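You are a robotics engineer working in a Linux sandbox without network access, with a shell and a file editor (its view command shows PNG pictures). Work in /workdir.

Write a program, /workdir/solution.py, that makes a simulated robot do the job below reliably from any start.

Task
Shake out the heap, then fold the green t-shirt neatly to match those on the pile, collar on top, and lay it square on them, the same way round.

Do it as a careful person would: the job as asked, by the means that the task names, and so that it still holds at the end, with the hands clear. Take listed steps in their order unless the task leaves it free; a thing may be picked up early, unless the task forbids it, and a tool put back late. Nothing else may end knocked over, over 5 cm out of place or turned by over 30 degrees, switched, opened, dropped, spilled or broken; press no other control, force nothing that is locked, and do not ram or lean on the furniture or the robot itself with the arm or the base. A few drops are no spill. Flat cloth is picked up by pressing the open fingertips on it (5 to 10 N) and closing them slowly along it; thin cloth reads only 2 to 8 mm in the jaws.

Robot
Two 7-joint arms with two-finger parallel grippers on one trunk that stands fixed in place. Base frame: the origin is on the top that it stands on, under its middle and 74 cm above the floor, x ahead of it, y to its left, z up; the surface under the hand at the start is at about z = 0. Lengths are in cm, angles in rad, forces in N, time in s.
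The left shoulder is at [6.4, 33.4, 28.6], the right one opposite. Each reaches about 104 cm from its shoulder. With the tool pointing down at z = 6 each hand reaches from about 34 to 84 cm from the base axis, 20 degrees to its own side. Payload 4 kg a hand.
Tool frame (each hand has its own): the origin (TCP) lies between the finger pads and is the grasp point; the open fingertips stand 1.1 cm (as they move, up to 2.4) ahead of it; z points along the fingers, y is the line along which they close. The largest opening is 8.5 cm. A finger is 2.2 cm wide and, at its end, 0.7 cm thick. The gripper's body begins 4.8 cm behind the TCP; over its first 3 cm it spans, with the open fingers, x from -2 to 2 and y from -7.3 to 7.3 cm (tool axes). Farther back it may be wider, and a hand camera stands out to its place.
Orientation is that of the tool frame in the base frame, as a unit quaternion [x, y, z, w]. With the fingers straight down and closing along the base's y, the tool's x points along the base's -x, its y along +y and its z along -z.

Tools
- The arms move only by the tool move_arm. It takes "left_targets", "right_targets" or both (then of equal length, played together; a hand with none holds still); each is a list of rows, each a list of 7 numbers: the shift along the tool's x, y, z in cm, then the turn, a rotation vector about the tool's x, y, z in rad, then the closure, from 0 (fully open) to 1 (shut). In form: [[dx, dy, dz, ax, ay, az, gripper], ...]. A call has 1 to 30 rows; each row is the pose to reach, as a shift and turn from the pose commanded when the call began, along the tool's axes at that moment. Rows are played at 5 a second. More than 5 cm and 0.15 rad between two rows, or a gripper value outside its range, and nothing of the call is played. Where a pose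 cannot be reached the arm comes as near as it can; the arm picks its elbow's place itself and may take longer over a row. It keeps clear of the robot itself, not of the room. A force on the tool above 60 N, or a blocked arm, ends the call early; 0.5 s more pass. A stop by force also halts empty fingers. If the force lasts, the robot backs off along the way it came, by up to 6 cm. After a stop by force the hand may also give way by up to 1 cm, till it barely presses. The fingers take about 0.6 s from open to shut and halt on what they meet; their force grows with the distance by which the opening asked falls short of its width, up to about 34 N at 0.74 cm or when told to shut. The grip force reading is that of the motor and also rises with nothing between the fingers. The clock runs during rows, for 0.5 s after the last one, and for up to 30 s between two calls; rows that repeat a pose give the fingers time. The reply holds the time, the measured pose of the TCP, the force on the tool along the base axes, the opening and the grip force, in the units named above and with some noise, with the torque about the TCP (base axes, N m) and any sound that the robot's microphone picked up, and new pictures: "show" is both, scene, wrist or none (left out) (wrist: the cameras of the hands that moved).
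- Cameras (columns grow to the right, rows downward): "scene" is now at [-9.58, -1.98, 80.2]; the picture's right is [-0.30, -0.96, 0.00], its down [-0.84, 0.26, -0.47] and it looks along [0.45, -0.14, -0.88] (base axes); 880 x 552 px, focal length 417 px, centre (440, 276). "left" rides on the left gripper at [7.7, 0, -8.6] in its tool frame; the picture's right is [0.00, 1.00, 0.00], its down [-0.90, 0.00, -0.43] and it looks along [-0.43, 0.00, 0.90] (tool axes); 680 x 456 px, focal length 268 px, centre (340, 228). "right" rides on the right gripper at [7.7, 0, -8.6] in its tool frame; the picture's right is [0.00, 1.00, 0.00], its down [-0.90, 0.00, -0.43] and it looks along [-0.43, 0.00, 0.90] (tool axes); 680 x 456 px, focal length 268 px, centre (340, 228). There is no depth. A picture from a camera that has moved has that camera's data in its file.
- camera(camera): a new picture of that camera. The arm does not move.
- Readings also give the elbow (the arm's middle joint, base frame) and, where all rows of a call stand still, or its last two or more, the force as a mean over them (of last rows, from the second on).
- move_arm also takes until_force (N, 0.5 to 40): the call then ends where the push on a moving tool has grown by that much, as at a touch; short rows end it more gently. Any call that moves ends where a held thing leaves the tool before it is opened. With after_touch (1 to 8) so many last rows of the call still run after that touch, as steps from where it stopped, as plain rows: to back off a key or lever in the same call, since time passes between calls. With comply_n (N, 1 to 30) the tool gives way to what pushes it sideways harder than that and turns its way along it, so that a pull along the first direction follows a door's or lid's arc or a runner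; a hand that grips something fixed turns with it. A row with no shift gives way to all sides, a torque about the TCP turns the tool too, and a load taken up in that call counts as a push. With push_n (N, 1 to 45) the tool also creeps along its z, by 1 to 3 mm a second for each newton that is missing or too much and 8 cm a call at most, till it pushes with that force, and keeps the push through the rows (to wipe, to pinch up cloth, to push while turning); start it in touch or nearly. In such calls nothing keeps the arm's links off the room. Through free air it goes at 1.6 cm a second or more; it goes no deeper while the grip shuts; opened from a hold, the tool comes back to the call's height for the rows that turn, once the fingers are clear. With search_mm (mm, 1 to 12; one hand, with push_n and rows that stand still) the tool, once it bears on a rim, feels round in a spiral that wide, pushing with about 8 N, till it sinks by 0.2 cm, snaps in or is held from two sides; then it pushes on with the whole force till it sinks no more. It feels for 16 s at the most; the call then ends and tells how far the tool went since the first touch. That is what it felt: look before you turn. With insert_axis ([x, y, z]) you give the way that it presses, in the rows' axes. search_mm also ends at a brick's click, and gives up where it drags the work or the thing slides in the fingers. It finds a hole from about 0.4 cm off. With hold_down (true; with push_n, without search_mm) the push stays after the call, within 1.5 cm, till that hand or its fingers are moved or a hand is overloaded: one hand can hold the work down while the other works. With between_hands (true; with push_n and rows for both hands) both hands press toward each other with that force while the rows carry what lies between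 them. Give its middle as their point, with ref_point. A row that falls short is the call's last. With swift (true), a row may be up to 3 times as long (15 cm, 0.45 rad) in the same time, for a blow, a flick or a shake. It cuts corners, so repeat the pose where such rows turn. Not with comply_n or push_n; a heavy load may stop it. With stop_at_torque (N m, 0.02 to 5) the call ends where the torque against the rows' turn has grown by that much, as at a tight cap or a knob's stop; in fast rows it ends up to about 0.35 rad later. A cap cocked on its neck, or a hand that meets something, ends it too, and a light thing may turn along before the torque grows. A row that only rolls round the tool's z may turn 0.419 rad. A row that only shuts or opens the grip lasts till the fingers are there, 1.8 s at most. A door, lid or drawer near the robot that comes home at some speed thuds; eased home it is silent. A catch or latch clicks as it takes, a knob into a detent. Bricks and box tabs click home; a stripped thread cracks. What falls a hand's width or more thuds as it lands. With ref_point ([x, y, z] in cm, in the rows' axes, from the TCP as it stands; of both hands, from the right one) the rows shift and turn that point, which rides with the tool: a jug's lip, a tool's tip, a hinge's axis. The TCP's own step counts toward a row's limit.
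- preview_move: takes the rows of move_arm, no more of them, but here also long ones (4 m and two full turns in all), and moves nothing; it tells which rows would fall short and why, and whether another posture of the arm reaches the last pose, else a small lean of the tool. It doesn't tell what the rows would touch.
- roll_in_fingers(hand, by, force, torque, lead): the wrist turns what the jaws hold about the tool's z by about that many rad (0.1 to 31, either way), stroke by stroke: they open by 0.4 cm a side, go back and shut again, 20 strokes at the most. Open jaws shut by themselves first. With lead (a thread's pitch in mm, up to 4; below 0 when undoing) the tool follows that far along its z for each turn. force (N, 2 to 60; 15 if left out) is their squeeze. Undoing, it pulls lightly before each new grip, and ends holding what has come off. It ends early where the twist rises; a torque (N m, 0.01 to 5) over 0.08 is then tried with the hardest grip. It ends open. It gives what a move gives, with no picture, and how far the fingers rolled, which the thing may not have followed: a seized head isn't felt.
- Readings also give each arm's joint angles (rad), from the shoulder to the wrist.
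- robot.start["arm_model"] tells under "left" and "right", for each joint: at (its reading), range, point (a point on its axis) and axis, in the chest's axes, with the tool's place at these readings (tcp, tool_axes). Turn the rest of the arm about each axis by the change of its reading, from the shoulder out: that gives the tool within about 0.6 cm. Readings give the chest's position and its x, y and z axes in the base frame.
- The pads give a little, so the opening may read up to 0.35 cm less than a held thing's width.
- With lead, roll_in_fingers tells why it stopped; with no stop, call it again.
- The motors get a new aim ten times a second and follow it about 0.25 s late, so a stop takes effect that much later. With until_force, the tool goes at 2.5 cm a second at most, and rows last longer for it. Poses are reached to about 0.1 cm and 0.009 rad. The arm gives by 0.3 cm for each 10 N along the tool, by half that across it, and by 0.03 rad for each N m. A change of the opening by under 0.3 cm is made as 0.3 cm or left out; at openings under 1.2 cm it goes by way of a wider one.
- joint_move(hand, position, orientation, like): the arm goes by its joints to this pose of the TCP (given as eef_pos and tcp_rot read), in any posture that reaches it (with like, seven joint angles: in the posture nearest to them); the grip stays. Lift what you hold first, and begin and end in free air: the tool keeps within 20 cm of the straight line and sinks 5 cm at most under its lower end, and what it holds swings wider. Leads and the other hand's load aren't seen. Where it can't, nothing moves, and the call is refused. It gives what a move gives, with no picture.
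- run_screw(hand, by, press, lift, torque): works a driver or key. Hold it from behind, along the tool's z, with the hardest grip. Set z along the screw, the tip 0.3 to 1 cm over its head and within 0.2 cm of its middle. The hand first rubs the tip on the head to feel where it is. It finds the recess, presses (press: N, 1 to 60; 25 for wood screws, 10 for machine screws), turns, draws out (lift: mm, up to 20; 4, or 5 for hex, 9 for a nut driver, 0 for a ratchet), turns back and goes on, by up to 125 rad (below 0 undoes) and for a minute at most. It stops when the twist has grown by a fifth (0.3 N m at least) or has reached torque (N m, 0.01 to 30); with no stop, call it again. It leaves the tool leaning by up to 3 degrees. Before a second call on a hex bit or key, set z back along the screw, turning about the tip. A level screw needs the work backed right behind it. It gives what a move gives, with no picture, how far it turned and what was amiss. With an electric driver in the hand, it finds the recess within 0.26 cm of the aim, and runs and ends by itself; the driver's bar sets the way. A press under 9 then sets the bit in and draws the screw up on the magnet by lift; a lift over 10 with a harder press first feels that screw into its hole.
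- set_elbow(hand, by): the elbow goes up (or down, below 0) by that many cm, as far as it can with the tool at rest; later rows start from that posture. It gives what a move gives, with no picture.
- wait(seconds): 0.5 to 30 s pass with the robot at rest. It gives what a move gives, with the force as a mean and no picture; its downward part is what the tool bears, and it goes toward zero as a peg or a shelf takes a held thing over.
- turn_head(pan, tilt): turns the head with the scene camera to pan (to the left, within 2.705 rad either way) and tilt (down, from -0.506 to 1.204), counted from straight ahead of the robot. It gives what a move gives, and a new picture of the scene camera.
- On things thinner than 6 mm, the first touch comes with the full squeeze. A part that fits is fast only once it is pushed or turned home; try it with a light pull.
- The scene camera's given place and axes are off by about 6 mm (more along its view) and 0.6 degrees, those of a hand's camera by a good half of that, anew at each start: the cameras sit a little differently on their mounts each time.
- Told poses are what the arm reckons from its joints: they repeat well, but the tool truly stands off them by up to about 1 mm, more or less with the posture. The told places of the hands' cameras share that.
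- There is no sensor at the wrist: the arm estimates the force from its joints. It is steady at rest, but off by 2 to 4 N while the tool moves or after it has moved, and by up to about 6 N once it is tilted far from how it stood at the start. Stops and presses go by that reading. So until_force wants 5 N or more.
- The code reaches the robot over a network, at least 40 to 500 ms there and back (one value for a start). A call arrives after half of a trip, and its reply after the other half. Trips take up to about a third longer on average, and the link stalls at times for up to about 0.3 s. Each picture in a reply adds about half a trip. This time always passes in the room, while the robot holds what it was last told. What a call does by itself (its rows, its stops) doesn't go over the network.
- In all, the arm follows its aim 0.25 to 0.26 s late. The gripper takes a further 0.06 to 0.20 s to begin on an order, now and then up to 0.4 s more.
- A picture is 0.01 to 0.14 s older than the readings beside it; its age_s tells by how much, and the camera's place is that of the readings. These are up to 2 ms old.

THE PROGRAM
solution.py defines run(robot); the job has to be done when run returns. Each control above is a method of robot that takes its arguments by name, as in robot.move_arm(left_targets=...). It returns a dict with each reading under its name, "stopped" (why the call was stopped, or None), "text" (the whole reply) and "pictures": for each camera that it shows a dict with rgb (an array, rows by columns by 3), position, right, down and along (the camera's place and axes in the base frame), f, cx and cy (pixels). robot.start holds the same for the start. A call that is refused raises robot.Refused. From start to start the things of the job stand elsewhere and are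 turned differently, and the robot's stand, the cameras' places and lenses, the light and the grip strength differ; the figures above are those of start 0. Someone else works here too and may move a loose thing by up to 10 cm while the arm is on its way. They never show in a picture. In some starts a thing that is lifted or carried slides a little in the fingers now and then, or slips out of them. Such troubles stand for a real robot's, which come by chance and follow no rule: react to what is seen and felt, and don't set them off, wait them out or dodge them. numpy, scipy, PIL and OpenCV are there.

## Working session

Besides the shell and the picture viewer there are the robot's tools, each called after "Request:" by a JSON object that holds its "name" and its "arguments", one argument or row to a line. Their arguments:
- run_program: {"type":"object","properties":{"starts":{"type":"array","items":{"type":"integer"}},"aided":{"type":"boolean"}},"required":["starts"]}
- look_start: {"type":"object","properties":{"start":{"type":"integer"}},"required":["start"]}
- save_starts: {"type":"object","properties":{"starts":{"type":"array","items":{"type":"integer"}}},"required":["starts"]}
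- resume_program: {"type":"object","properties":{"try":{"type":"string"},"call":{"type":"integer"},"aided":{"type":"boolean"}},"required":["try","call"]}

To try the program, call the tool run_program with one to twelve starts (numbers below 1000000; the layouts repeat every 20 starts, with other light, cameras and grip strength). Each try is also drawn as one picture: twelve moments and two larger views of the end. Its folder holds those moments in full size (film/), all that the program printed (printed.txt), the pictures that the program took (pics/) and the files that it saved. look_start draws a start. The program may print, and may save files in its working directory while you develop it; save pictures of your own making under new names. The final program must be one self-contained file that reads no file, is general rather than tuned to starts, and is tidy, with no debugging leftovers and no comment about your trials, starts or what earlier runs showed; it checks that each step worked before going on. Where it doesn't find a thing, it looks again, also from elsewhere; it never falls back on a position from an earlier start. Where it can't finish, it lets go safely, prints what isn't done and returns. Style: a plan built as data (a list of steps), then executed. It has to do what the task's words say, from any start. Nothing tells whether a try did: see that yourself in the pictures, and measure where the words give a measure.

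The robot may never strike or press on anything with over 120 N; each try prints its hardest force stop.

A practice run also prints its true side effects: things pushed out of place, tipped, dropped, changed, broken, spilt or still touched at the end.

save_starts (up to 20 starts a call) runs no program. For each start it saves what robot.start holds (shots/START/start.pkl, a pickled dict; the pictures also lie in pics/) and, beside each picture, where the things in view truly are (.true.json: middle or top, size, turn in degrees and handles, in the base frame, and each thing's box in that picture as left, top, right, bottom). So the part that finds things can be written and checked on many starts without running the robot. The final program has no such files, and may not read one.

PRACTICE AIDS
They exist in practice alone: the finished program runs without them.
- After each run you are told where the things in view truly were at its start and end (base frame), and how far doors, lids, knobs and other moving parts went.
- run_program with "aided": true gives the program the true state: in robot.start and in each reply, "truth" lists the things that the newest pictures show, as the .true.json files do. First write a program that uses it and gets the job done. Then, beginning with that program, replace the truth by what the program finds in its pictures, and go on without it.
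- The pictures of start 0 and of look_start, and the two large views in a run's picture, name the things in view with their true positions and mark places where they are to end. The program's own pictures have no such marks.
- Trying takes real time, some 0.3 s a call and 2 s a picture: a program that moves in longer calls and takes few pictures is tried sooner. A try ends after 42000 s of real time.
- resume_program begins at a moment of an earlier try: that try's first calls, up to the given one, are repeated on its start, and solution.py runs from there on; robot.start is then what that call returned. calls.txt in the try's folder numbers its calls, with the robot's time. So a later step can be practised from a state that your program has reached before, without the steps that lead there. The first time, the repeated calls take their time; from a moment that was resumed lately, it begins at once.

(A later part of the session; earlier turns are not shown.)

```bash
cd /workdir/dev; cat c3.py
```

```text
# ---------------------------------------------------------------- the place of work

# Points of a hand that is ready to pinch, from its fingertips in the tool's axes.
HAND = np.array([[sx * x, sy * y, -back] for sx in (-1, 0, 1) for sy in (-1, 0, 1) for x, y, back in
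                 ((1.1, 2.4, 0), (1.3, 2.9, 3.8), (1.8, 4.6, 5.8), (2, 6.3, 8), (2, 6.3, 10.5), (3.8, 3.8, 12.5),
                  (4.5, 4.5, 20))] + [[x, y, -back] for x in (6, 9.7) for y in (-2, 2) for back in (9, 13)])
FOOT = (5.5, 9.0)       # radius and height of the foot of the head's mast
MAST = (Block(Frame(np.array([-4, 0, 14.0]), 0), 21.6, 6.4), Block(Frame(np.array([-7, 0, 90.0]), 0), 19, 5))
TABLE = Frame(33 * heading(45), 45)                         # on the front edge of the robot's top, heading off it
AISLE = Frame(np.zeros(3), bearing(SHOULDER["left"]))       # from the mast to the left arm's base
WORK = 25                                                   # the heading across the top in front of the robot

# Where the left hand waits while the right one looks, and where the right one waits while the left passes the mast.
IN_FRONT, BEHIND = Pose(np.array([34.0, 34.0, 36.0]), -40), Pose(np.array([-20.0, 25.0, 36.0]), 170)
PASSING, ASIDE = Pose(AISLE.at(15, 0, 38), -100), Pose(np.array([30.0, -12.0, 36.0]), -30)

PINCH = 3.2             # the opening from which two layers are pinched
CLOTH = 0.4             # the height of a shirt that lies flat
TILT = -55              # the fingers' lean as they lay the shoulders down
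PRINT_DEPTH = 8.5       # from the collar's tips to the print
SIDE_FOLD = 9.2         # from the shirt's middle line to the fold on its left
GRIPS = {"left": 2.2, "right": 15.2}        # from the half fold to where each hand takes that side


def approach(pose):
    """The points that a hand sweeps while it comes in along its fingers."""
    return np.vstack([pose.backed(distance).tip + HAND @ pose.axes.T for distance in range(0, 16, 2)])


def off_mast(points):
    foot = np.maximum(np.hypot(points[:, 0], points[:, 1]) - FOOT[0], points[:, 2] - FOOT[1])
    return min(foot.min(), *(np.maximum(block.distance(points), FOOT[1] - points[:, 2]).min() for block in MAST))


def half_apart(poses):
    return span(poses["left"].tip, poses["right"].tip) / 2


def in_aisle(spot):
    return span(spot, SHOULDER["left"]) < 24


def check_place(spot):
    if TABLE.local(spot)[0] > 0 or max(span(spot, shoulder) for shoulder in SHOULDER.values()) > 72:
        raise Trouble("the shirt lies where the hands cannot take it")


class Lane(namedtuple("Lane", "frame room cameras", defaults=({"left": -90, "right": -90},))):
    """A line along which the shirt is laid, how far the hands may go on it, and to which side each hand's camera is."""

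    def abreast(self, along, up, half, lean=0.0):
        """Both hands side by side, with the jaws along the lane and the fingers leaned that way."""
        frame, along = self.frame, np.clip(along, -self.room, self.room)
        return {h: Pose(frame.at(along, SIDE[h] * half, up), frame.angle + self.cameras[h], lean * heading(frame.angle))
                for h in HANDS}


def in_line(frame, left, up):
    """Both hands on a line along a half-folded shirt, with the jaws across it; the frame lies on its fold."""
    ahead, across = heading(frame.angle), heading(frame.angle - 90) * np.clip(-2.2 * left, 0, 20)
    right = Pose(frame.at(-GRIPS["right"], left, up), frame.angle, 7 * ahead + across).in_reach("right")
    return {"right": right,
            "left": Pose(frame.at(-GRIPS["left"], left, up), frame.angle, (right.lean @ ahead - 18) * ahead + across)}


class Site(namedtuple("Site", "hem collar hang fold cramped")):
    """The lanes for laying the hem flat, for laying the collar flat, for hanging by the shoulders and for the half fold."""

    @classmethod
    def beside(cls, pile):
        """In front of the robot, if the pile leaves room there; else in the aisle and on the pile's own top."""
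        rightward = heading(TABLE.angle - 90)
        room = (pile.corners() @ rightward).min()
        if room > 22:
            hem, collar, fold = (Frame(np.array([x, y, 0.0]) + np.clip(room - needs, -6, 0) * rightward, angle)
                                 for x, y, angle, needs in ((32, 1, WORK, 39), (15, 0, 0, 35), (17, 1, WORK, 34)))
            return cls(Lane(hem, 16), Lane(collar, 34), Lane(fold.moved(5), 0), Lane(fold, 21), False)
        outward, inward = {"left": 90, "right": -90}, {"left": -90, "right": 90}
        fold = Lane(pile.frame.moved(6.2 - pile.length / 2, -4.5), 21, inward)
        while off_mast(approach(fold.abreast(0, 1.6, 13, TILT)["left"])) < 1.6:
            fold = fold._replace(frame=fold.frame.moved(0, -0.5))
        return cls(Lane(AISLE.moved(20.5), 10, outward), Lane(AISLE.moved(9, 3), 16.5, outward),
                   Lane(fold.frame.moved(11, 4), 0, inward), fold, True)


# ---------------------------------------------------------------- the job

class Job:
    """The steps of the plan, and what they have found out so far."""

    def __init__(self, robot):
        self.robot, self.hands = robot, Hands(robot)
        self.camera_offset = np.zeros(2)
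        self.pile = self.site = None
        self.handled = False        # whether the shirt has left the heap in which it was found
        self.laid_along = None      # the heading along which it was last laid out
        self.fold = None            # the half fold, as a frame that heads away from the collar
        self.length = None          # from there to the collar

    # -- looking

    def corrected(self, picture):
        return dict(picture, cx=picture["cx"] + self.camera_offset[0], cy=picture["cy"] + self.camera_offset[1])

    def look(self, spot, roll=-70):
        """A picture from above by the right hand, with its wrist rolled that far and the left hand out of the way."""
        if in_aisle(spot) != (self.hands.pose("left").tip[0] < 0):
            self.hands.travel("right", ASIDE)
            self.hands.travel("left", PASSING)
        self.hands.travel("left", BEHIND if in_aisle(spot) else IN_FRONT)
        yaw = bearing(spot - SHOULDER["right"]) + (-15 if in_aisle(spot) else roll)
        return self.corrected(self.hands.look_down("right", spot, yaw))

    def search(self, find):
        """Looks round with the head until find makes something of the picture."""
        pan, tilt = self.robot.start["head pan, tilt"]
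        for turn in (0, 0.6, -0.6, 1.3):
            try:
                return find(self.robot.turn_head(pan=pan + turn, tilt=tilt)["pictures"]["scene"])
            except Trouble as trouble:
                reason = trouble
                self.hands.travel("left", BEHIND if self.hands.pose("left").tip[0] < 0 else IN_FRONT)
        raise reason

    def see_shirt(self, spot):
        spot = level(spot, CLOTH)
        return printed(self.look(spot, -30), spot, 36, self.pile)

    # -- handling

    def clearance(self, pose, mast_margin=-0.5):
        points = approach(pose)
        return min(off_mast(points) - mast_margin, self.pile.distance(points).min())

    def fit_in(self, hand, end, outward_lean=8.0):
        """The pose for pinching an end of the heap that keeps the hand off the pile and the mast."""
        def choice(turn, lean):
            outward = end.angle + 8 + turn
            yaw = outward + self.site.hem.cameras[hand] - 90 * SIDE[hand]
            pose = Pose(level(end.origin), yaw, -lean * heading(outward)).in_reach(hand, True)
            swing = abs(wrap(bearing(pose.backed(WRIST + 15).tip - SHOULDER[hand]) + 30 * SIDE[hand]))
            crowding = max(0.0, 1.2 - self.clearance(pose, 0.7)) + max(0.0, abs(pose.roll(hand)) - 165) + max(0.0, swing - 143) / 10
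            cost = abs(turn) / 30 + abs(pose.lean @ heading(outward) + outward_lean) / 14 + crowding + crowding ** 2
            return cost, pose
        check_place(end.origin)
        options = [choice(turn, lean) for turn in range(-90, 91, 10) for lean in range(-24, 21, 4)]
        return min(options, key=lambda option: option[0])[1]

    def set_on(self, hand, pose, surface, opening):
        """The pose with the open fingertips on the surface, leaned about the jaws' line if the pile or the mast is near."""
        def leaned(angle):
            stance = Pose(level(pose.tip, surface), pose.yaw, pose.lean + angle * heading(pose.yaw)).in_reach(hand, True)
            return stance.lifted(np.abs(stance.axes[2, :2]) @ (1.1, opening / 2))
        best = max(map(leaned, sorted(range(-16, 17, 4), key=abs)), key=lambda stance: min(self.clearance(stance), -0.5))
        if self.clearance(best) < -1:
            raise Trouble("the pile or the mast leaves no room for the %s hand" % hand)
        return best

    def pinch(self, poses, surface, opening=PINCH):
        """Presses the open fingertips on the cloth, closes them along it and lifts it a little."""
        poses = {h: self.set_on(h, pose, surface, opening) for h, pose in poses.items()}
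        for hand in ("right", "left"):
            self.hands.travel(hand, poses[hand].backed(21))
        self.hands.move(Leg(backed(poses, 13), opening))
        widths = opening * np.array([1, 1, 0.67, 0.33, 0])
        heights = 0.1 - 0.022 * np.maximum(0, widths - 1) ** 2      # the tips close along an arc
        try:
            self.hands.move(Leg(lifted(poses, 1.2), opening), *(Leg(lifted(poses, z), w) for z, w in zip(heights, widths)),
                            Leg(lifted(poses, 0.25)), Leg(lifted(poses, 3.0)))
        finally:
            self.hands.trail = []
        self.check_hold()
        return poses

    def check_hold(self, least=0.08):
        empty = [h for h in HANDS if self.hands.width(h) < least]
        if empty:
            raise Trouble("too little cloth is in the %s hand" % " and the ".join(empty))

    def stretch(self, line, most):
        """Draws the hands apart, at most until the cloth between them is taut; returns half their distance then.
        line gives their poses for half their distance."""
        taut = self.hands.move(Leg(line(most)), step=0.5, until_force=5.0)
        self.check_hold()
        return half_apart(self.hands.poses()) - 0.5 if taut else most

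    def shake(self, line, heights):
        self.hands.move(*(Leg(line(height)) for height in heights for _ in range(2)), swift=True)
        self.check_hold()

    def lay(self, path, angle, step=4.6):
        """Follows the path, opens the jaws at its end and draws the hands straight up from the shirt, laid at that angle."""
        self.hands.move(*map(Leg, path), step=step)
        self.check_hold()
        end = path[-1]
        self.hands.move(Leg(lifted(end, 0.5), PINCH + 0.3), Leg(lifted(end, 1.5), rows=3), Leg(lifted(end, 15)))
        self.laid_along = angle

    def let_go(self):
        """Carries the shirt back the way it came, if it is held, opens the jaws and draws the hands clear."""
        hands = self.hands
        if any(map(hands.shut, HANDS)):
            if hands.trail:
                self.handled, self.laid_along = True, None
                with suppress(Trouble, self.robot.Refused):
                    hands.move(*map(Leg, hands.trail[::-1]))
            hands.move(Leg(hands.poses(), PINCH + 0.3, 4))
            if any(map(hands.shut, HANDS)):
                raise Trouble("the jaws do not open")
        low = {h: pose for h, pose in hands.poses().items() if pose.tip[2] < 14}
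        if low:
            hands.move(Leg(backed(low, 15)))

    # -- steps

    def find_pile(self):
        """Finds the pile by its print; views from three sides also tell how far the hand's camera is off."""
        spot = self.search(lambda picture: printed(picture, np.array([25.0, -10.0, 5.0]), 60)).emblem.mean(axis=0)
        self.camera_offset = np.zeros(2)
        spot = printed(self.look(spot), spot).emblem.mean(axis=0)
        aside = 12 * heading(bearing(spot - SHOULDER["right"]) + 35)
        pictures = [self.look(spot + aside), self.look(spot, -150), self.look(spot)]
        spot, self.camera_offset = locate_print(pictures, spot)
        self.pile = Block.of(printed(self.corrected(pictures[-1]), spot, reach=13))

    def feel_pile(self):
        """Finds the height of the pile's top by a light touch."""
        frame = self.pile.frame
        touch = {"right": Pose(frame.origin, bearing(frame.origin - SHOULDER["right"]) - 70)}
        self.hands.trail = []
        self.hands.move(Leg(lifted(touch, 2.8), 0.0), Leg(lifted(touch, 2.8), rows=2))
        felt = self.hands.move(Leg(lifted(touch, -2.0)), step=0.25, until_force=5.0)
        top = self.hands.pose("right").tip[2] + 0.1
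        self.hands.move(Leg(lifted(touch, 25), OPENING))
        if not felt or top > self.pile.top + 2.1:
            raise Trouble("the pile's top is not felt where it was seen")
        self.pile = self.pile._replace(frame=Frame(level(frame.origin, top), frame.angle))

    def measure_pile(self):
        """Measures the pile from straight above, and follows it if it has been moved."""
        pile = self.pile
        for _ in range(3):
            spot = pile.frame.origin
            picture = self.look(spot)
            pile = Block.of(printed(picture, printed(picture, spot, reach=13).emblem.mean(axis=0), reach=11))
            if span(pile.frame.origin, spot) < 3:
                break
        if not 12 < pile.width < pile.length < 30:
            raise Trouble("the pile's outline is not that of a folded shirt")
        self.pile, self.site = pile, Site.beside(pile)

    def shake_out(self):
        """Lifts the heap by its two ends, shakes it and lays it down with the hem flat."""
        heap = self.search(lambda picture: largest(picture, np.array([20.0, -5.0, 2.0]), 55, self.pile))
        spot, lane = level(heap.middle, CLOTH), self.site.hem
        check_place(spot)
        ends = heap_ends(largest(self.look(spot, -135), spot, 35, self.pile), self.laid_along)
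        left = self.fit_in("left", ends[0])
        right = self.fit_in("right", ends[1], 8 + max(0.0, left.lean @ heading(ends[0].angle)) / 2)
        poses = self.pinch({"left": left, "right": right}, -0.1)
        half = np.clip(half_apart(poses), 12, 20.5) if self.handled else 20.5
        self.handled = True
        self.hands.move(Leg(backed(poses, 16)), Leg(lane.abreast(-1, 37.6, half)))
        half = self.stretch(lambda half: lane.abreast(-1, 37.6, half), 23.4)
        self.shake(lambda up: lane.abreast(-1, up, half), (31.6, 41.6, 31.6, 39.6))
        path = ((4, 33, 0), (1.5, 30.5, 0), (-10, 17.9, 1.2), (-13, 14.6, 1.7), (-16, 8.6, 3.5))
        self.lay([lane.abreast(along, up, max(half - slack, 11)) for along, up, slack in path], lane.frame.angle)

    def spread(self):
        """Lifts the shirt by its hem, shakes it and lays it down with the shoulders flat."""
        laid, lane = self.site.hem.frame, self.site.collar
        spot = laid.at(-3, 0, CLOTH)
        shirt = largest(self.look(spot, -30), spot, 36, self.pile)
        hem, bow = straight_edge(shirt, Frame(shirt.middle, laid.angle), 9)
        middle, width = sides(shirt, hem.moved(-5))
        if bow > 3 or not 24 < width < 36 or abs(hem.angle - laid.angle) > 25:
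            raise Trouble("the hem does not lie open")
        if shirt.area < 21 * width:     # a bunched shirt hangs short, and would be laid beyond the top's edge
            lane = lane._replace(room=min(lane.room, 16.5))
        half = width / 2 - 2.8
        poses = self.pinch({h: Pose(middle.at(shirt.edge(middle, SIDE[h] * half)[0] - 3.5, SIDE[h] * half),
                                    middle.angle + lane.cameras[h]) for h in HANDS}, 0.0)
        half = half_apart(poses)
        rise = [lane._replace(frame=middle).abreast(-5, 15, half)]
        if self.site.cramped:       # drags the rolled-up shoulders out, so that the sleeves fall behind the shirt
            rise = [lane.abreast(16, up, half) for up in (20, 43)]
        self.hands.move(*map(Leg, rise), Leg(lane.abreast(8, 43, half - 0.2)))
        half = self.stretch(lambda half: lane.abreast(8, 43, half), half + 1)
        self.shake(lambda up: lane.abreast(8, up, half), (47, 40, 47, 44))
        if V["dip"]:
            self.hands.move(*(Leg(lane.abreast(a, up, half)) for a, up in ((0, 44), (1.5, 38), (12, 25.5), (16.5, 21))))
            self.hands.move(*(Leg(lane.abreast(a, up, half)) for a, up in ((16.5, 43), (8, 44), (8, 44))))
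        path = ((0, 44), (1.5, 38), (12, 25.5), (16.5, 21), (27, 11), (33.5, 7))
        self.lay([lane.abreast(along, up, half) for along, up in path], lane.frame.angle)
        if self.site.cramped:       # takes the right hand from beside the left arm's base
            self.hands.move(Leg(lane.abreast(6, 34, half)))

    def halve(self):
        """Lifts the shirt by its shoulders and lays its upper half back over the lower one."""
        laid, hang, lane = self.site.collar.frame, self.site.hang, self.site.fold
        shirt = self.see_shirt(laid.at(11))
        frame = print_frame(shirt, laid.angle)
        seams = shoulders(shirt, frame, 7.7 if self.site.cramped else 8.5)
        if not 19 < span(*seams.values()) < 31 or abs(frame.local(sum(seams.values()) / 2)[1]) > 2.4:
            raise Trouble("the shoulders do not lie open")
        poses = self.pinch({h: Pose(seams[h] + 2.3 * heading(frame.angle), frame.angle + lane.cameras[h])
                            for h in HANDS}, 0.0)
        half = half_apart(poses)
        taken = lane._replace(frame=Frame((poses["left"].tip + poses["right"].tip) / 2, frame.angle))
        self.hands.move(Leg(taken.abreast(5, 15, half)), Leg(taken.abreast(5, 42 + hang.frame.origin[2], half - 0.2)),
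                        Leg(hang.abreast(0, 42, half - 0.2)))
        half = self.stretch(lambda half: hang.abreast(0, 42, half), half + 1)
        self.shake(lambda up: hang.abreast(0, up, half), (46, 39, 46, 42))
        path = ((-2.2, 40, 0), (-0.7, 35, 0), (8.3, 27, 0), (20.8, 15, 0),
                (13, 13, 0.3), (6, 9, 0.7), (0.7, 4.5, 1), (0, 1.6, 1))
        path = [lane.abreast(along, up, half - 0.3 * (up < 10), TILT * part) for along, up, part in path]
        if self.site.cramped:       # the right side hangs down beside the pile: that hand lags, with its wrist drawn in
            for poses, lag in zip(path, (0, 0, 3, 3, 2, 1, 0, 0)):
                tip, yaw, lean = poses["right"]
                poses["right"] = Pose(tip - lag * heading(lane.frame.angle), yaw, lean + 12 * heading(lane.frame.angle - 90))
        self.lay(path, lane.frame.angle, step=3.3)

    def measure_half(self):
        """Finds the half fold, and checks that it is straight and gives the length of the shirts on the pile."""
        end, cramped = self.site.fold.frame, self.site.cramped
        if cramped:
            spot = self.pile.frame.at(up=2 * CLOTH)
            shirt = printed(self.look(spot), spot)
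        else:
            self.measure_pile()
            shirt = self.see_shirt(end.at(4))
        frame = print_frame(shirt, end.angle)
        aside = frame.local(self.pile.frame.origin)[1] if cramped else 0.0
        edge, bow = straight_edge(shirt, frame.moved(0, aside), 8.5)
        self.fold = Frame(edge.at(0, -aside), (edge.angle + frame.angle) / 2)
        self.length = PRINT_DEPTH + frame.local(self.fold.origin)[0]
        crooked = bow > 1.5 or abs(self.length - self.pile.length) > 2.2 or abs(edge.angle - frame.angle) > 9
        if crooked and not cramped:
            raise Trouble("the half fold is not straight, or not as long as the pile")

    def take_side(self):
        """Pinches both halves along the line on which the shirt's left side is to fold."""
        surface = self.pile.top - 0.15 if self.site.cramped else 0.0      # the pile gives a little
        self.pinch(in_line(self.fold, SIDE_FOLD, 0), surface, 4.8)
        self.check_hold(0.33)

    def stack(self):
        """Lifts the shirt by that line, which folds its left side, and lays it on the pile so that the right one folds under."""
        fold, goal = self.fold, self.pile.frame.moved(self.length / 2 - 0.45)
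        midway = Frame((fold.origin + goal.origin) / 2, fold.angle + wrap(goal.angle - fold.angle) / 2)
        self.hands.move(Leg(in_line(fold, SIDE_FOLD - 3, 14)), Leg(in_line(fold, SIDE_FOLD - 14, 36)),
                        Leg(in_line(midway, 4, 37.6)), Leg(in_line(goal, 8.8, 35.5)), Leg(in_line(goal, 8.8, 35.5), rows=2))
        self.check_hold()
        self.hands.move(Leg(in_line(goal, 6.9, 34)), Leg(in_line(goal, -10.1, 17.5)), step=3)
        path = ((-5.1, 14), (-0.6, 7.5), (3.9, 3.2), (7.4, 1.7))
        self.lay([in_line(goal, left, up) for left, up in path], goal.angle, step=2.5)

    def inspect(self):
        """Compares the outline and the print of the stack with the pile as it was."""
        pile, frame = self.pile, self.pile.frame.moved(up=1.8)
        self.hands.move(Leg({"left": self.hands.pose("left").lifted(12)}))
        stack = printed(self.look(frame.origin), frame.origin, reach=13)
        emblem = print_frame(stack, frame.angle)
        over = [stack.edge(frame.turned(turn), np.arange(-8, 8.1, 2)).max() - size / 2
                for turn, size in ((0, pile.length), (180, pile.length), (90, pile.width), (270, pile.width))]
        if abs(frame.local(emblem.origin)[1]) > 2 or abs(emblem.angle - frame.angle) > 8 or max(over) > 2.5:
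            raise Trouble("the shirt does not lie square on the pile")
```

```bash
cd /workdir/dev; cat c1.py
```

```text
"""Shake out a t-shirt, fold it like those on the pile and lay it on them.

Every stage is a pinch with both hands, a lift that lets the cloth hang flat, and a laying path.
A path that turns back half way leaves a fold, with the part laid first underneath.
Lengths are in cm and angles in degrees; a heading is counted from the base's x towards its y.
"""
from collections import namedtuple
from contextlib import suppress

import cv2
import numpy as np
from scipy.ndimage import gaussian_filter1d
from scipy.optimize import least_squares
from scipy.spatial.transform import Rotation as Rot

HANDS = ("left", "right")
SIDE = {"left": 1, "right": -1}
UP = np.array([0.0, 0.0, 1.0])

# The robot.
SHOULDER = {"left": np.array([6.4, 33.4, 28.6]), "right": np.array([6.4, -33.4, 28.6])}
WRIST_REACH = (26.0, 69.0)      # from the shoulder to the wrist
UPPER_ARM, FOREARM = 42.1, 31.4
ELBOW_BACK = {"left": 20.0, "right": 3.0}       # how far it may swing behind the shoulder
WRIST_BEND = 114
HEAD = np.array([-15.0, 0.0, 79.0])
WRIST = 31.0                    # from the wrist to the TCP
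TIP = 2.4                       # from the TCP to the shut fingertips
OPENING = 8.5
CAMERA = np.array([7.7, 0.0, -8.6 - TIP])       # from the fingertips, in the tool's axes


class Trouble(Exception):
    """A step did not work; the text says what was seen or felt."""


# ---------------------------------------------------------------- geometry

def heading(angle):
    return np.array([np.cos(np.radians(angle)), np.sin(np.radians(angle)), 0.0])


def bearing(v):
    return float(np.degrees(np.arctan2(v[1], v[0])))


def wrap(angle):
    return (angle + 180) % 360 - 180


def level(p, z=0.0):
    return np.array([p[0], p[1], z], float)


def span(a, b):
    return float(np.hypot(a[0] - b[0], a[1] - b[1]))


class Frame(namedtuple("Frame", "origin angle")):
    """A place and a heading; at() counts along the heading, to its left and upward."""

    def at(self, along=0.0, left=0.0, up=0.0):
        along, left, up = (np.asarray(v, float)[..., None] for v in (along, left, up))
        return self.origin + along * heading(self.angle) + left * heading(self.angle + 90) + up * UP

    def moved(self, along=0.0, left=0.0, up=0.0):
        return Frame(self.at(along, left, up), self.angle)

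    def turned(self, angle):
        return Frame(self.origin, self.angle + angle)

    def local(self, p):
        d = np.asarray(p) - self.origin
        return d @ heading(self.angle), d @ heading(self.angle + 90)


class Pose(namedtuple("Pose", "tip yaw lean", defaults=(np.zeros(3),))):
    """A hand: where its shut fingertips are, the heading of its camera side, and how far
    (the length of lean) and which way its fingers point off straight down."""

    @classmethod
    def of(cls, tcp, axes):
        z = axes[:, 2]
        lean = heading(bearing(z)) * np.degrees(np.arctan2(np.hypot(z[0], z[1]), -z[2]))
        upright = Rot.from_rotvec(-np.radians(np.cross(lean, UP))).apply(axes[:, 0])
        return cls(tcp + TIP * z, bearing(upright), lean)

    @property
    def axes(self):
        x = heading(self.yaw)
        upright = np.column_stack([x, np.cross(x, UP), -UP])
        return Rot.from_rotvec(np.radians(np.cross(self.lean, UP))).as_matrix() @ upright

    @property
    def tcp(self):
        return self.tip - TIP * self.axes[:, 2]

    def lifted(self, height):
        return self._replace(tip=self.tip + height * UP)

    def backed(self, distance):
        return self._replace(tip=self.tip - distance * self.axes[:, 2])

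    def roll(self, hand):
        """The wrist's turn from its middle position."""
        return wrap(self.yaw - bearing(self.tip - SHOULDER[hand]))

    def in_reach(self, hand, jaws_level=False):
        """The same pose, leaned just enough for the arm to reach it with the elbow forward and clear of the head."""
        pose, outward = self, heading(bearing(self.tip - SHOULDER[hand]))
        if jaws_level:
            outward = heading(self.yaw) * np.copysign(1, outward @ heading(self.yaw))
        for _ in range(55):
            fingers = pose.axes[:, 2]
            wrist = pose.tcp - WRIST * fingers
            arm = wrist - SHOULDER[hand]
            reach = np.linalg.norm(arm)
            rise = np.arcsin(arm[2] / reach) + np.arccos(min(1, (UPPER_ARM ** 2 + reach ** 2 - FOREARM ** 2) / (2 * UPPER_ARM * reach)))
            elbow = UPPER_ARM * (np.cos(rise) * heading(bearing(arm)) + np.sin(rise) * UP)
            if reach < WRIST_REACH[0] or UPPER_ARM * np.cos(rise) < -ELBOW_BACK[hand]:
                pose = pose._replace(lean=pose.lean - outward)
            elif reach > WRIST_REACH[1] or (arm - elbow) @ fingers < FOREARM * np.cos(np.radians(WRIST_BEND)):
                pose = pose._replace(lean=pose.lean + outward)
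            elif np.linalg.norm(wrist - HEAD) < 18:
                pose = pose._replace(lean=pose.lean - heading(bearing(wrist - HEAD)))
            else:
                break
        return pose

    def towards(self, goal, hand, t):
        """The pose part of the way to goal; the wrist turns the way that avoids its stop."""
        swing = wrap(bearing(goal.tip - SHOULDER[hand]) - bearing(self.tip - SHOULDER[hand]))
        turn = goal.roll(hand) - self.roll(hand) + swing
        if abs(wrap(turn)) < 20:
            turn = wrap(turn)
        return Pose(self.tip + (goal.tip - self.tip) * t, self.yaw + turn * t,
                    self.lean + (goal.lean - self.lean) * t)


class Arm:
    """Kinematics of one arm, to name its elbow-up posture for a pose."""

    def __init__(self, start, hand):
        model, chest = start["arm_model"][hand], np.array(start["chest position"])
        self.hand, self.zero, self.range = hand, np.array(model["at"]), np.array(model["range"])
        self.points, self.axes = np.array(model["point"]) + chest, np.array(model["axis"])
        self.tcp, self.tool = np.array(model["tcp"]) + chest, Rot.from_matrix(np.array(model["tool_axes"]).T)

    def forward(self, q):
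        turn, shift, points, axes = Rot.identity(), np.zeros(3), [], []
        for point, axis, angle in zip(self.points, self.axes, q - self.zero):
            points.append(turn.apply(point) + shift)
            axes.append(turn.apply(axis))
            joint = Rot.from_rotvec(axis * angle)
            shift, turn = shift + turn.apply(point - joint.apply(point)), turn * joint
        return turn.apply(self.tcp) + shift, turn * self.tool, np.array(points), np.array(axes)

    def posture(self, pose):
        side, goal = SIDE[self.hand], Rot.from_matrix(pose.axes)
        outward = bearing(pose.tcp - WRIST * pose.axes[:, 2] - SHOULDER[self.hand])
        q = np.array([np.radians(90 + wrap(-side * outward - 90)), 0.5, 0, 1.5, 0, 1.1, 0])
        tcp, tool, _, _ = self.forward(q)
        q[6] = -side * np.radians(wrap(pose.yaw - Pose.of(tcp, tool.as_matrix()).yaw))
        for _ in range(25):
            tcp, tool, points, axes = self.forward(q)
            error = np.r_[(pose.tcp - tcp) / 100, 0.3 * (goal * tool.inv()).as_rotvec()]
            jacobian = np.vstack([np.cross(axes, (tcp - points) / 100).T, 0.3 * axes.T])
            jacobian[:, 2] = 0
            step = jacobian.T @ np.linalg.solve(jacobian @ jacobian.T + 1e-4 * np.eye(6), error)
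            q = np.clip(q + step * 0.3 / max(0.3, np.abs(step).max()), *self.range.T)
        return q


# ---------------------------------------------------------------- motion

class Leg(namedtuple("Leg", "poses opening rows", defaults=(None, 1))):
    """A straight piece of a move: goals by hand, the opening at its end, and its least number of rows."""


def lifted(poses, height):
    return {h: pose.lifted(height) for h, pose in poses.items()}


def backed(poses, distance):
    return {h: pose.backed(distance) for h, pose in poses.items()}


class Hands:
    """Moves both hands along legs, and keeps the newest readings and the trail of poses that they have passed."""

    def __init__(self, robot):
        self.robot, self.readings, self.trail = robot, robot.start, []
        self.opening = {h: OPENING * float(not self.shut(h)) for h in HANDS}

    def pose(self, hand):
        axes = Rot.from_quat(self.readings[hand + "_tcp_rot"]).as_matrix()
        return Pose.of(np.array(self.readings[hand + "_eef_pos"], float), axes)

    def poses(self):
        return {h: self.pose(h) for h in HANDS}

    def width(self, hand):
        return self.readings[hand + "_width"]

    def shut(self, hand):
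        return self.width(hand) < 1.5

    def rows(self, legs, step, turn):
        hands = list(legs[0].poses)
        now = {h: (self.pose(h), self.opening[h]) for h in hands}
        rows = []
        for leg in legs:
            goal = {h: (leg.poses[h].in_reach(h), now[h][1] if leg.opening is None else leg.opening) for h in hands}
            count = leg.rows
            for h in hands:
                way = [now[h][0].towards(goal[h][0], h, t) for t in np.linspace(0, 1, 7)]
                for a, b in zip(way, way[1:]):
                    angle = np.degrees(Rot.from_matrix(a.axes.T @ b.axes).magnitude())
                    count = max(count, int(np.ceil(6 * max(np.linalg.norm(b.tcp - a.tcp) / step, angle / turn))))
            for t in np.arange(1, count + 1) / count:
                rows.append({h: (now[h][0].towards(goal[h][0], h, t), now[h][1] + (goal[h][1] - now[h][1]) * t)
                             for h in hands})
            now = goal
        return rows

    def play(self, rows, options):
        """Plays the rows in one call; returns how far from the last one the hands are then."""
        targets = {}
        for h in rows[0]:
            here = self.pose(h)
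            targets[h + "_targets"] = [
                [*(here.axes.T @ (pose.tcp - here.tcp)).tolist(),
                 *Rot.from_matrix(here.axes.T @ pose.axes).as_rotvec().tolist(),
                 float(np.clip(1 - opening / OPENING, 0, 1))] for pose, opening in (row[h] for row in rows)]
        self.readings = self.robot.move_arm(**targets, **options)
        gaps = np.array([max(np.linalg.norm(self.pose(h).tip - row[h][0].tip) for h in row) for row in rows])
        passed = rows[:np.flatnonzero(gaps < gaps.min() + 0.5)[-1] + 1]
        self.trail += [{**self.poses(), **{h: row[h][0] for h in row}} for row in passed]
        self.opening.update({h: opening for h, (_, opening) in passed[-1].items()})
        return gaps[-1]

    def move(self, *legs, step=4.6, **options):
        """Plays the legs, step cm a row at most. With until_force it tells whether the move was stopped."""
        rows = self.rows(legs, *((11, 18) if "swift" in options else (step, 7.8)))
        for first in range(0, len(rows), 30):
            gap = self.play(rows[first:first + 30], options)
            if self.readings["stopped"] and "until_force" in options:
                return True
            if self.readings["stopped"] or gap > 2.5:
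                raise Trouble(self.readings["stopped"] or "an arm fell short of its goal")
        return False

    def travel(self, hand, pose):
        """Takes an empty hand through free air to the pose: by its joints, or else feeling its way along a line."""
        pose, here = pose.in_reach(hand), self.pose(hand)
        if np.linalg.norm(pose.tip - here.tip) < 0.5 and np.allclose(pose.axes, here.axes, atol=0.03):
            return
        try:
            self.readings = self.robot.joint_move(
                hand=hand, position=pose.tcp.tolist(), orientation=Rot.from_matrix(pose.axes).as_quat().tolist(),
                like=Arm(self.robot.start, hand).posture(pose).tolist())
        except self.robot.Refused:
            self.move(Leg({hand: pose}), until_force=15.0)
        if self.readings["stopped"]:
            raise Trouble(self.readings["stopped"])

    def look_down(self, hand, spot, yaw, height=48.0):
        """A picture from that height straight above the spot."""
        pose = Pose(np.zeros(3), yaw, 7.5 * heading(yaw))
        self.travel(hand, pose._replace(tip=level(spot, height) - pose.axes @ CAMERA))
        return self.robot.camera(camera=hand)["pictures"][hand]
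```

```bash
cd /workdir/dev; cat c2.py c4.py; cat r2.py; cat dbg.py; cat mk.py
```

```text
# ---------------------------------------------------------------- seeing

CELL = 0.2      # of a top view


def project(picture, points):
    """The column, row and depth at which a picture shows the points."""
    d = np.asarray(points) - picture["position"]
    depth = np.maximum(d @ picture["along"], 1e-3)
    return np.stack([picture["cx"] + picture["f"] * (d @ picture["right"]) / depth,
                     picture["cy"] + picture["f"] * (d @ picture["down"]) / depth], -1)


def disc(radius):
    size = 2 * int(round(radius / CELL)) + 1
    return cv2.getStructuringElement(cv2.MORPH_ELLIPSE, (size, size))


def outlines(mask, radius):
    """The outlines of a mask whose gaps have been closed by a disc of that radius."""
    return cv2.findContours(cv2.morphologyEx(mask, cv2.MORPH_CLOSE, disc(radius)), cv2.RETR_EXTERNAL, cv2.CHAIN_APPROX_NONE)[0]


class Patch(namedtuple("Patch", "points outline emblem")):
    """A piece of green cloth from above: its points, those round its edge and those of its print."""

    @property
    def area(self):
        return len(self.points) * CELL ** 2

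    @property
    def middle(self):
        return self.points.mean(axis=0)

    def edge(self, frame, lefts):
        """Where the cloth ends along the frame's heading, on lines that far to its left (0 if they miss it)."""
        along, left = frame.local(self.outline)
        crossings = [along[(abs(left - offset) < 0.75 * CELL) & (along > 0)] for offset in np.atleast_1d(lefts)]
        return np.array([c.min() + CELL if len(c) else 0.0 for c in crossings])


def pile_pixels(picture, green, pile):
    """The part of a picture that shows the pile; green at its rim goes to the pile or to other cloth, whichever is nearer."""
    inner, outer = (cv2.fillConvexPoly(np.zeros(green.shape, np.uint8),
                                       cv2.convexHull(project(picture, pile.corners(margin)).astype(np.int32)), 1)
                    for margin in (-1.5, 1.5))
    green = green.astype(np.uint8)
    other = cv2.morphologyEx(green & (1 - outer), cv2.MORPH_OPEN, np.ones((7, 7), np.uint8))
    seeds = np.select([inner > 0, green == 0, other > 0], [1, 2, 3]).astype(np.int32)
    parts = cv2.watershed(np.dstack([255 * (green | inner)] * 3), seeds)
    return cv2.dilate((parts == 1).astype(np.uint8), np.ones((3, 3), np.uint8)) > 0


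def patches(picture, around, radius, pile=None):
    """The pieces of green cloth near a point, taken to lie at its height; the largest comes first."""
    red, green, blue = cv2.split(cv2.GaussianBlur(picture["rgb"].astype(np.float32), (0, 0), 0.9))
    greenness = (green - 0.65 * red - 0.35 * blue) / (green + 12)
    greenness -= np.median(greenness[green >= np.median(green)])
    if pile is not None:
        greenness[pile_pixels(picture, greenness > 0.14, pile)] = 0
    steps = np.arange(-radius, radius, CELL)
    grid = Frame(np.asarray(around, float), 0).at(steps[:, None], steps[None, :])
    pixels = project(picture, grid).astype(np.float32)
    greenness, light = (cv2.remap(layer, pixels, None, cv2.INTER_LINEAR) for layer in (greenness, red))
    cloth = cv2.morphologyEx((greenness > 0.14).astype(np.uint8), cv2.MORPH_OPEN, disc(0.2))
    found = []
    for contour in outlines(cloth, 0.6):
        inside = cv2.drawContours(np.zeros_like(cloth), [contour], 0, 1, -1)
        if inside.sum() * CELL ** 2 > 15:
            usual = np.median(light[(inside & cloth) > 0])
            core = cv2.erode(inside, disc(0.6)) > 0
            emblem = core & (light > 2.1 * usual) & (greenness < 0.14)
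            rim = max(outlines(inside, 1.2), key=len)       # bridges lettering that reaches the edge
            found.append(Patch(grid[inside > 0], grid[rim[:, 0, 1], rim[:, 0, 0]], grid[emblem]))
    return sorted(found, key=lambda patch: -patch.area)


def largest(picture, around, radius, pile):
    found = patches(picture, around, radius, pile)
    if not found or found[0].area < 100:
        raise Trouble("the green shirt is not in view")
    return found[0]


def lined_up(points, angles, ways=(0,)):
    """The heading, of those given, across which the points fall into the sharpest lines."""
    def sharpness(angle):
        depths = [points @ heading(angle + way) / CELL for way in ways]
        counts = [gaussian_filter1d(np.bincount((d - d.min()).astype(int) + 6, minlength=300) * 1.0, 1.5) for d in depths]
        return sum(c @ c for c in counts)
    return float(max(angles, key=sharpness))


def printed(picture, around, radius=30, pile=None, reach=100):
    """The piece of cloth with the most print within reach of the point."""
    found = [patch._replace(emblem=patch.emblem[np.linalg.norm(patch.emblem - around, axis=1) < reach])
             for patch in patches(picture, around, radius, pile)]
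    found = [patch for patch in found if len(patch.emblem) * CELL ** 2 > 8]
    if not found:
        raise Trouble("no printed green cloth is in view")
    return max(found, key=lambda patch: len(patch.emblem))


class Block(namedtuple("Block", "frame length width")):
    """A box on the table, with its frame in the middle of its top. A pile's frame heads away from the collar."""

    @classmethod
    def of(cls, patch):
        middle = patch.emblem.mean(axis=0)
        near = patch.outline[np.linalg.norm(patch.outline - middle, axis=1) < 16]
        angle = lined_up(near, np.arange(0, 90, 0.5), (0, 90))
        lines = np.arange(-6, 6.1, 0.5)
        frame = min((Frame(middle, wrap(angle + turn)) for turn in (0, 90, 180, 270)),
                    key=lambda f: np.median(patch.edge(f, lines)))      # the print lies nearest to the fold
        fold, collar = np.median(patch.edge(frame, lines)), np.percentile(patch.edge(frame.turned(180), lines), 90)
        frame = frame.moved((fold - collar) / 2)
        sides = [np.percentile(patch.edge(frame.turned(turn), lines), 35) for turn in (90, -90)]
        left, right = np.minimum(sides, min(sides) + 1.5)               # other cloth may touch one side
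        return cls(frame.moved(0, (left - right) / 2), fold + collar, left + right)

    @property
    def top(self):
        return float(self.frame.origin[2])

    def corners(self, margin=0.0):
        along, left, up = np.meshgrid([-1, 1], [-1, 1], [-self.top, 0])
        return self.frame.at(along * (self.length / 2 + margin), left * (self.width / 2 + margin), up).reshape(-1, 3)

    def distance(self, points):
        along, left = self.frame.local(points)
        out = np.stack([abs(along) - self.length / 2, abs(left) - self.width / 2, points[..., 2] - self.top])
        return np.linalg.norm(np.maximum(out, 0), axis=0) + np.minimum(out.max(axis=0), 0)


def locate_print(pictures, around):
    """From several views by one camera: the middle of a print, and the pixels by which that camera is off."""
    seen = [project(picture, printed(picture, around).emblem.mean(axis=0)) for picture in pictures]

    def misses(x):
        return np.concatenate([project(picture, x[:3]) + x[3:] - pixel for picture, pixel in zip(pictures, seen)])
    fit = least_squares(misses, np.r_[around, 0, 0])
    if np.abs(fit.fun).max() > 2 or np.abs(fit.x[3:]).max() > 14:
        raise Trouble("the views of the pile do not agree")
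    return fit.x[:3], fit.x[3:]


def heap_ends(patch, angle=None):
    """The two ends of a heap, left one first, each as a frame that heads out of the heap. They are the sleeves:
    the points farthest apart, or those farthest to each side of a shirt that was laid along that heading."""
    if angle is None:
        apart = np.linalg.norm(patch.outline[:, None] - patch.outline[None], axis=2)
        tips = sorted(patch.outline[list(np.unravel_index(apart.argmax(), apart.shape))], key=lambda p: p @ heading(-25))
    else:
        tips = [patch.outline[np.argmax(patch.outline @ heading(angle + turn))] for turn in (90, -90)]
    corners = [patch.points[np.linalg.norm(patch.points - tip, axis=1) < 3.0].mean(axis=0) for tip in tips]
    return [Frame(corner, bearing(corner - patch.middle)) for corner in corners]


def print_frame(shirt, angle):
    """The middle of the print's collar end, on a shirt that lies with its hem roughly towards that heading."""
    frame = Frame(shirt.emblem.mean(axis=0), lined_up(shirt.emblem, angle + np.arange(-15, 15.1, 0.5)))
    along, left = frame.local(shirt.emblem)
    return frame.moved(np.percentile(along, 0.5), np.percentile(left, (1, 99)).mean())


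def straight_edge(shirt, frame, half):
    """The edge ahead of the frame, as a frame on it that heads out of the cloth, and how far it is from straight."""
    lefts = np.arange(-half, half + 0.1, 0.5)
    ends = shirt.edge(frame, lefts)
    slope, middle = np.polyfit(lefts, ends, 1)
    return frame.moved(middle).turned(-np.degrees(np.arctan(slope))), float(np.abs(ends - middle - slope * lefts).max())


def sides(shirt, frame):
    """The frame moved sideways to the middle of the cloth, and the cloth's width there."""
    left, right = (np.median(shirt.edge(frame.turned(turn), np.arange(-1.5, 1.6, 0.5))) for turn in (90, -90))
    return frame.moved(0, (left - right) / 2), left + right


def collar_tips(shirt, frame):
    """The two ends of the neckline, by hand; the frame lies on the print and heads towards the hem."""
    along, left = frame.local(shirt.outline)
    tips = {h: shirt.outline[np.argmax(0.25 * SIDE[h] * left - along - 9 * (abs(left) > 10))] for h in HANDS}
    if span(*tips.values()) < 3:
        tips = {h: frame.at(-shirt.edge(frame.turned(180), -5.0 * SIDE[h])[0], 5.0 * SIDE[h]) for h in HANDS}
    return tips


def shoulders(shirt, frame, distance):
    """The points of the shoulder seams that lie that far from the ends of the neckline, by hand."""
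    found = {}
    for h, tip in collar_tips(shirt, frame).items():
        along, left = Frame(tip, frame.angle).local(shirt.outline)
        ring = (abs(np.hypot(along, left) - distance) < CELL) & (SIDE[h] * left > 0)
        if not ring.any():
            raise Trouble("a shoulder does not show")
        found[h] = shirt.outline[ring][np.argmin(along[ring])]
    return found


# ---------------------------------------------------------------- the plan

FIND, SHAKE, SPREAD, HALVE, CHECK = "find the pile", "shake out the heap", "spread the shirt", "fold it in half", "check the fold"
Step = namedtuple("Step", "name action back")       # back: the steps to go on from after a first, second, ... failure
PLAN = [
    Step(FIND, Job.find_pile, [FIND, FIND]),
    Step("feel the pile's height", Job.feel_pile, [FIND, FIND]),
    Step("measure the pile", Job.measure_pile, [FIND, FIND]),
    Step(SHAKE, Job.shake_out, [SHAKE, SHAKE, SHAKE]),
    Step(SPREAD, Job.spread, [SPREAD, SHAKE, SHAKE]),
    Step(HALVE, Job.halve, [HALVE, HALVE, SHAKE]),
    Step(CHECK, Job.measure_half, [CHECK, SHAKE]),
    Step("take it by its side", Job.take_side, [CHECK, CHECK]),
    Step("fold its sides under and lay it on the pile", Job.stack, [SHAKE]),
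    Step("get it square on the pile", Job.inspect, []),
]


def run(robot):
    job, names = Job(robot), [step.name for step in PLAN]
    ways_back = {step.name: list(step.back) for step in PLAN}
    index = 0
    while index < len(PLAN):
        step = PLAN[index]
        try:
            step.action(job)
            index += 1
            continue
        except (Trouble, robot.Refused) as trouble:
            print("Could not %s: %s." % (step.name, trouble))
        try:
            job.let_go()
        except (Trouble, robot.Refused) as trouble:
            print("Could not draw the hands clear: %s." % trouble)
            break
        if not ways_back[step.name]:
            break
        index = names.index(ways_back[step.name].pop(0))
    print("Not done: %s." % "; ".join(names[index:]) if index < len(PLAN) else "The shirt lies folded on the pile.")

V = dict(limit=1e9)
core_run = run
def run(robot):
    import traceback
    np.set_printoptions(precision=2, suppress=True, legacy="1.25")
    V['dip'] = int(robot.start['pictures']['scene']['rgb'].astype(int).sum() % 2)
    print("variant", V)
    try:
        core_run(Spy(robot))
    except Exception:
        print("FAILED", traceback.format_exc())


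# ---- development logging
import time as _time
_print = print
def print(*a):
    with open('log.txt', 'a') as f: _print(*a, file=f)
JOBS = []
def _tap(owner, name, text):
    f = getattr(owner, name) if not isinstance(owner, dict) else owner[name]
    def call(*a, **k):
        r = f(*a, **k); print(text(r, *a)); return r
    owner.__setitem__(name, call) if isinstance(owner, dict) else setattr(owner, name, call)
_tap(Job, "__init__", lambda r, job, *a: JOBS.append(job) or "job")
_tap(globals(), "locate_print", lambda r, *a: f"pile seen {r[0]} {r[1]}")
_tap(globals(), "straight_edge", lambda r, *a: f"edge {r}")
_tap(globals(), "print_frame", lambda r, *a: f"print {r}")
_tap(globals(), "shoulders", lambda r, *a: f"shoulders {r} {span(*r.values()):.1f}")
_tap(Job, "stretch", lambda r, job, line, most: f"stretch {r:.2f} of {most:.2f}")
_tap(Job, "fit_in", lambda r, *a: f"G1 {r}")
_tap(Job, "set_on", lambda r, job, *a: f"set_on {r} {job.clearance(r):.1f}")
_tap(Job, "see_shirt", lambda r, job, *a: f"pile is {job.pile}")
_tap(Job, "take_side", lambda r, job: f"half-folded {job.fold} length {job.length:.2f}")
_tap(Job, "feel_pile", lambda r, job: f"pile felt {job.pile.top:.2f}")
PLAN = [s._replace(action=getattr(Job, s.action.__name__)) for s in PLAN]
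class Spy:
    def __init__(s, robot):
        s.__dict__.update(robot=robot, start=robot.start, Refused=robot.Refused, t0=_time.time(), n=0, t=0)
    def __getattr__(s, name):
        def call(**kw):
            import traceback
            tag = "/".join(f.name for f in traceback.extract_stack()[:-1] if f.filename == __file__ and f.name not in ("run", "move", "play", "core_run", "call"))
            s.n += 1
            if s.t > V["limit"] and tag == "shake_out/pinch/travel": raise SystemError("time")
            F = V.get("fault")
            if F and F[0] == tag and name == "move_arm" and F[1] + "_targets" in kw and kw[F[1] + "_targets"][-1][6] > .99 and F[3] > 0:
                V["fault"] = F[:3] + (F[3] - 1,); rows = kw[F[1] + "_targets"]; print("FAULT", F)
                if F[2] == "miss":
                    for row in rows[:-1]: row[2] = min(row[2], rows[-1][2] + 0.5)
                else:
                    k = len(rows) // 2 if tag == "stack" else 0
                    for row in rows[k:k + 4]: row[6] = 0.65
            if name == "move_arm" and tag.startswith(("take_side", "stack")) and len(kw.get("right_targets", [])) > 6: kw["show"] = "both"
            try: r = getattr(s.robot, name)(**kw)
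            except Exception as e: print(f"#{s.n} {tag} {name} REFUSED {e}"); raise
            s.t = r.get("t") or s.t
            hs = [h for h in HANDS if h + "_targets" in kw or kw.get("hand") == h]
            print(f"#{s.n} {tag} {name} rows={len(kw.get(hs[0] + '_targets', [])) if hs else ''} t={r.get('t')} real={_time.time()-s.t0:.0f} {'PIC' if r.get('pictures') else ''} {r.get('stopped') or ''}", *[f"\n    {h[0]} p={r[h+'_eef_pos']} F={r[h+'_force']} w={r[h+'_width']} g={r[h+'_grip_force']} q={np.round(r[h+'_joint angles'],2).tolist()}" for h in hs])
            for l in r["text"].split("\n"):
                if l and not l.startswith(("taken", "stopped in row", "stops so far", "left_", "right_", "t:", "chest", "head", "left joints", "right joints")): print("    !", l)
            for t in r.get("truth") or []:
                if "club" in t["name"]: print("    T", t["centre"], t["own_corners"], t["neck"], t["lies_open"])
                if "folded" in t["name"] and t["centre"][2] > 4.5: print("    P", t["centre"], t.get("yaw"))
            return r
        return call
open('/workdir/solution.py','w').write(''.join(open(f).read() for f in ('c1.py','c2.py','c3.py','c4.py','dbg.py','r2.py')))
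```

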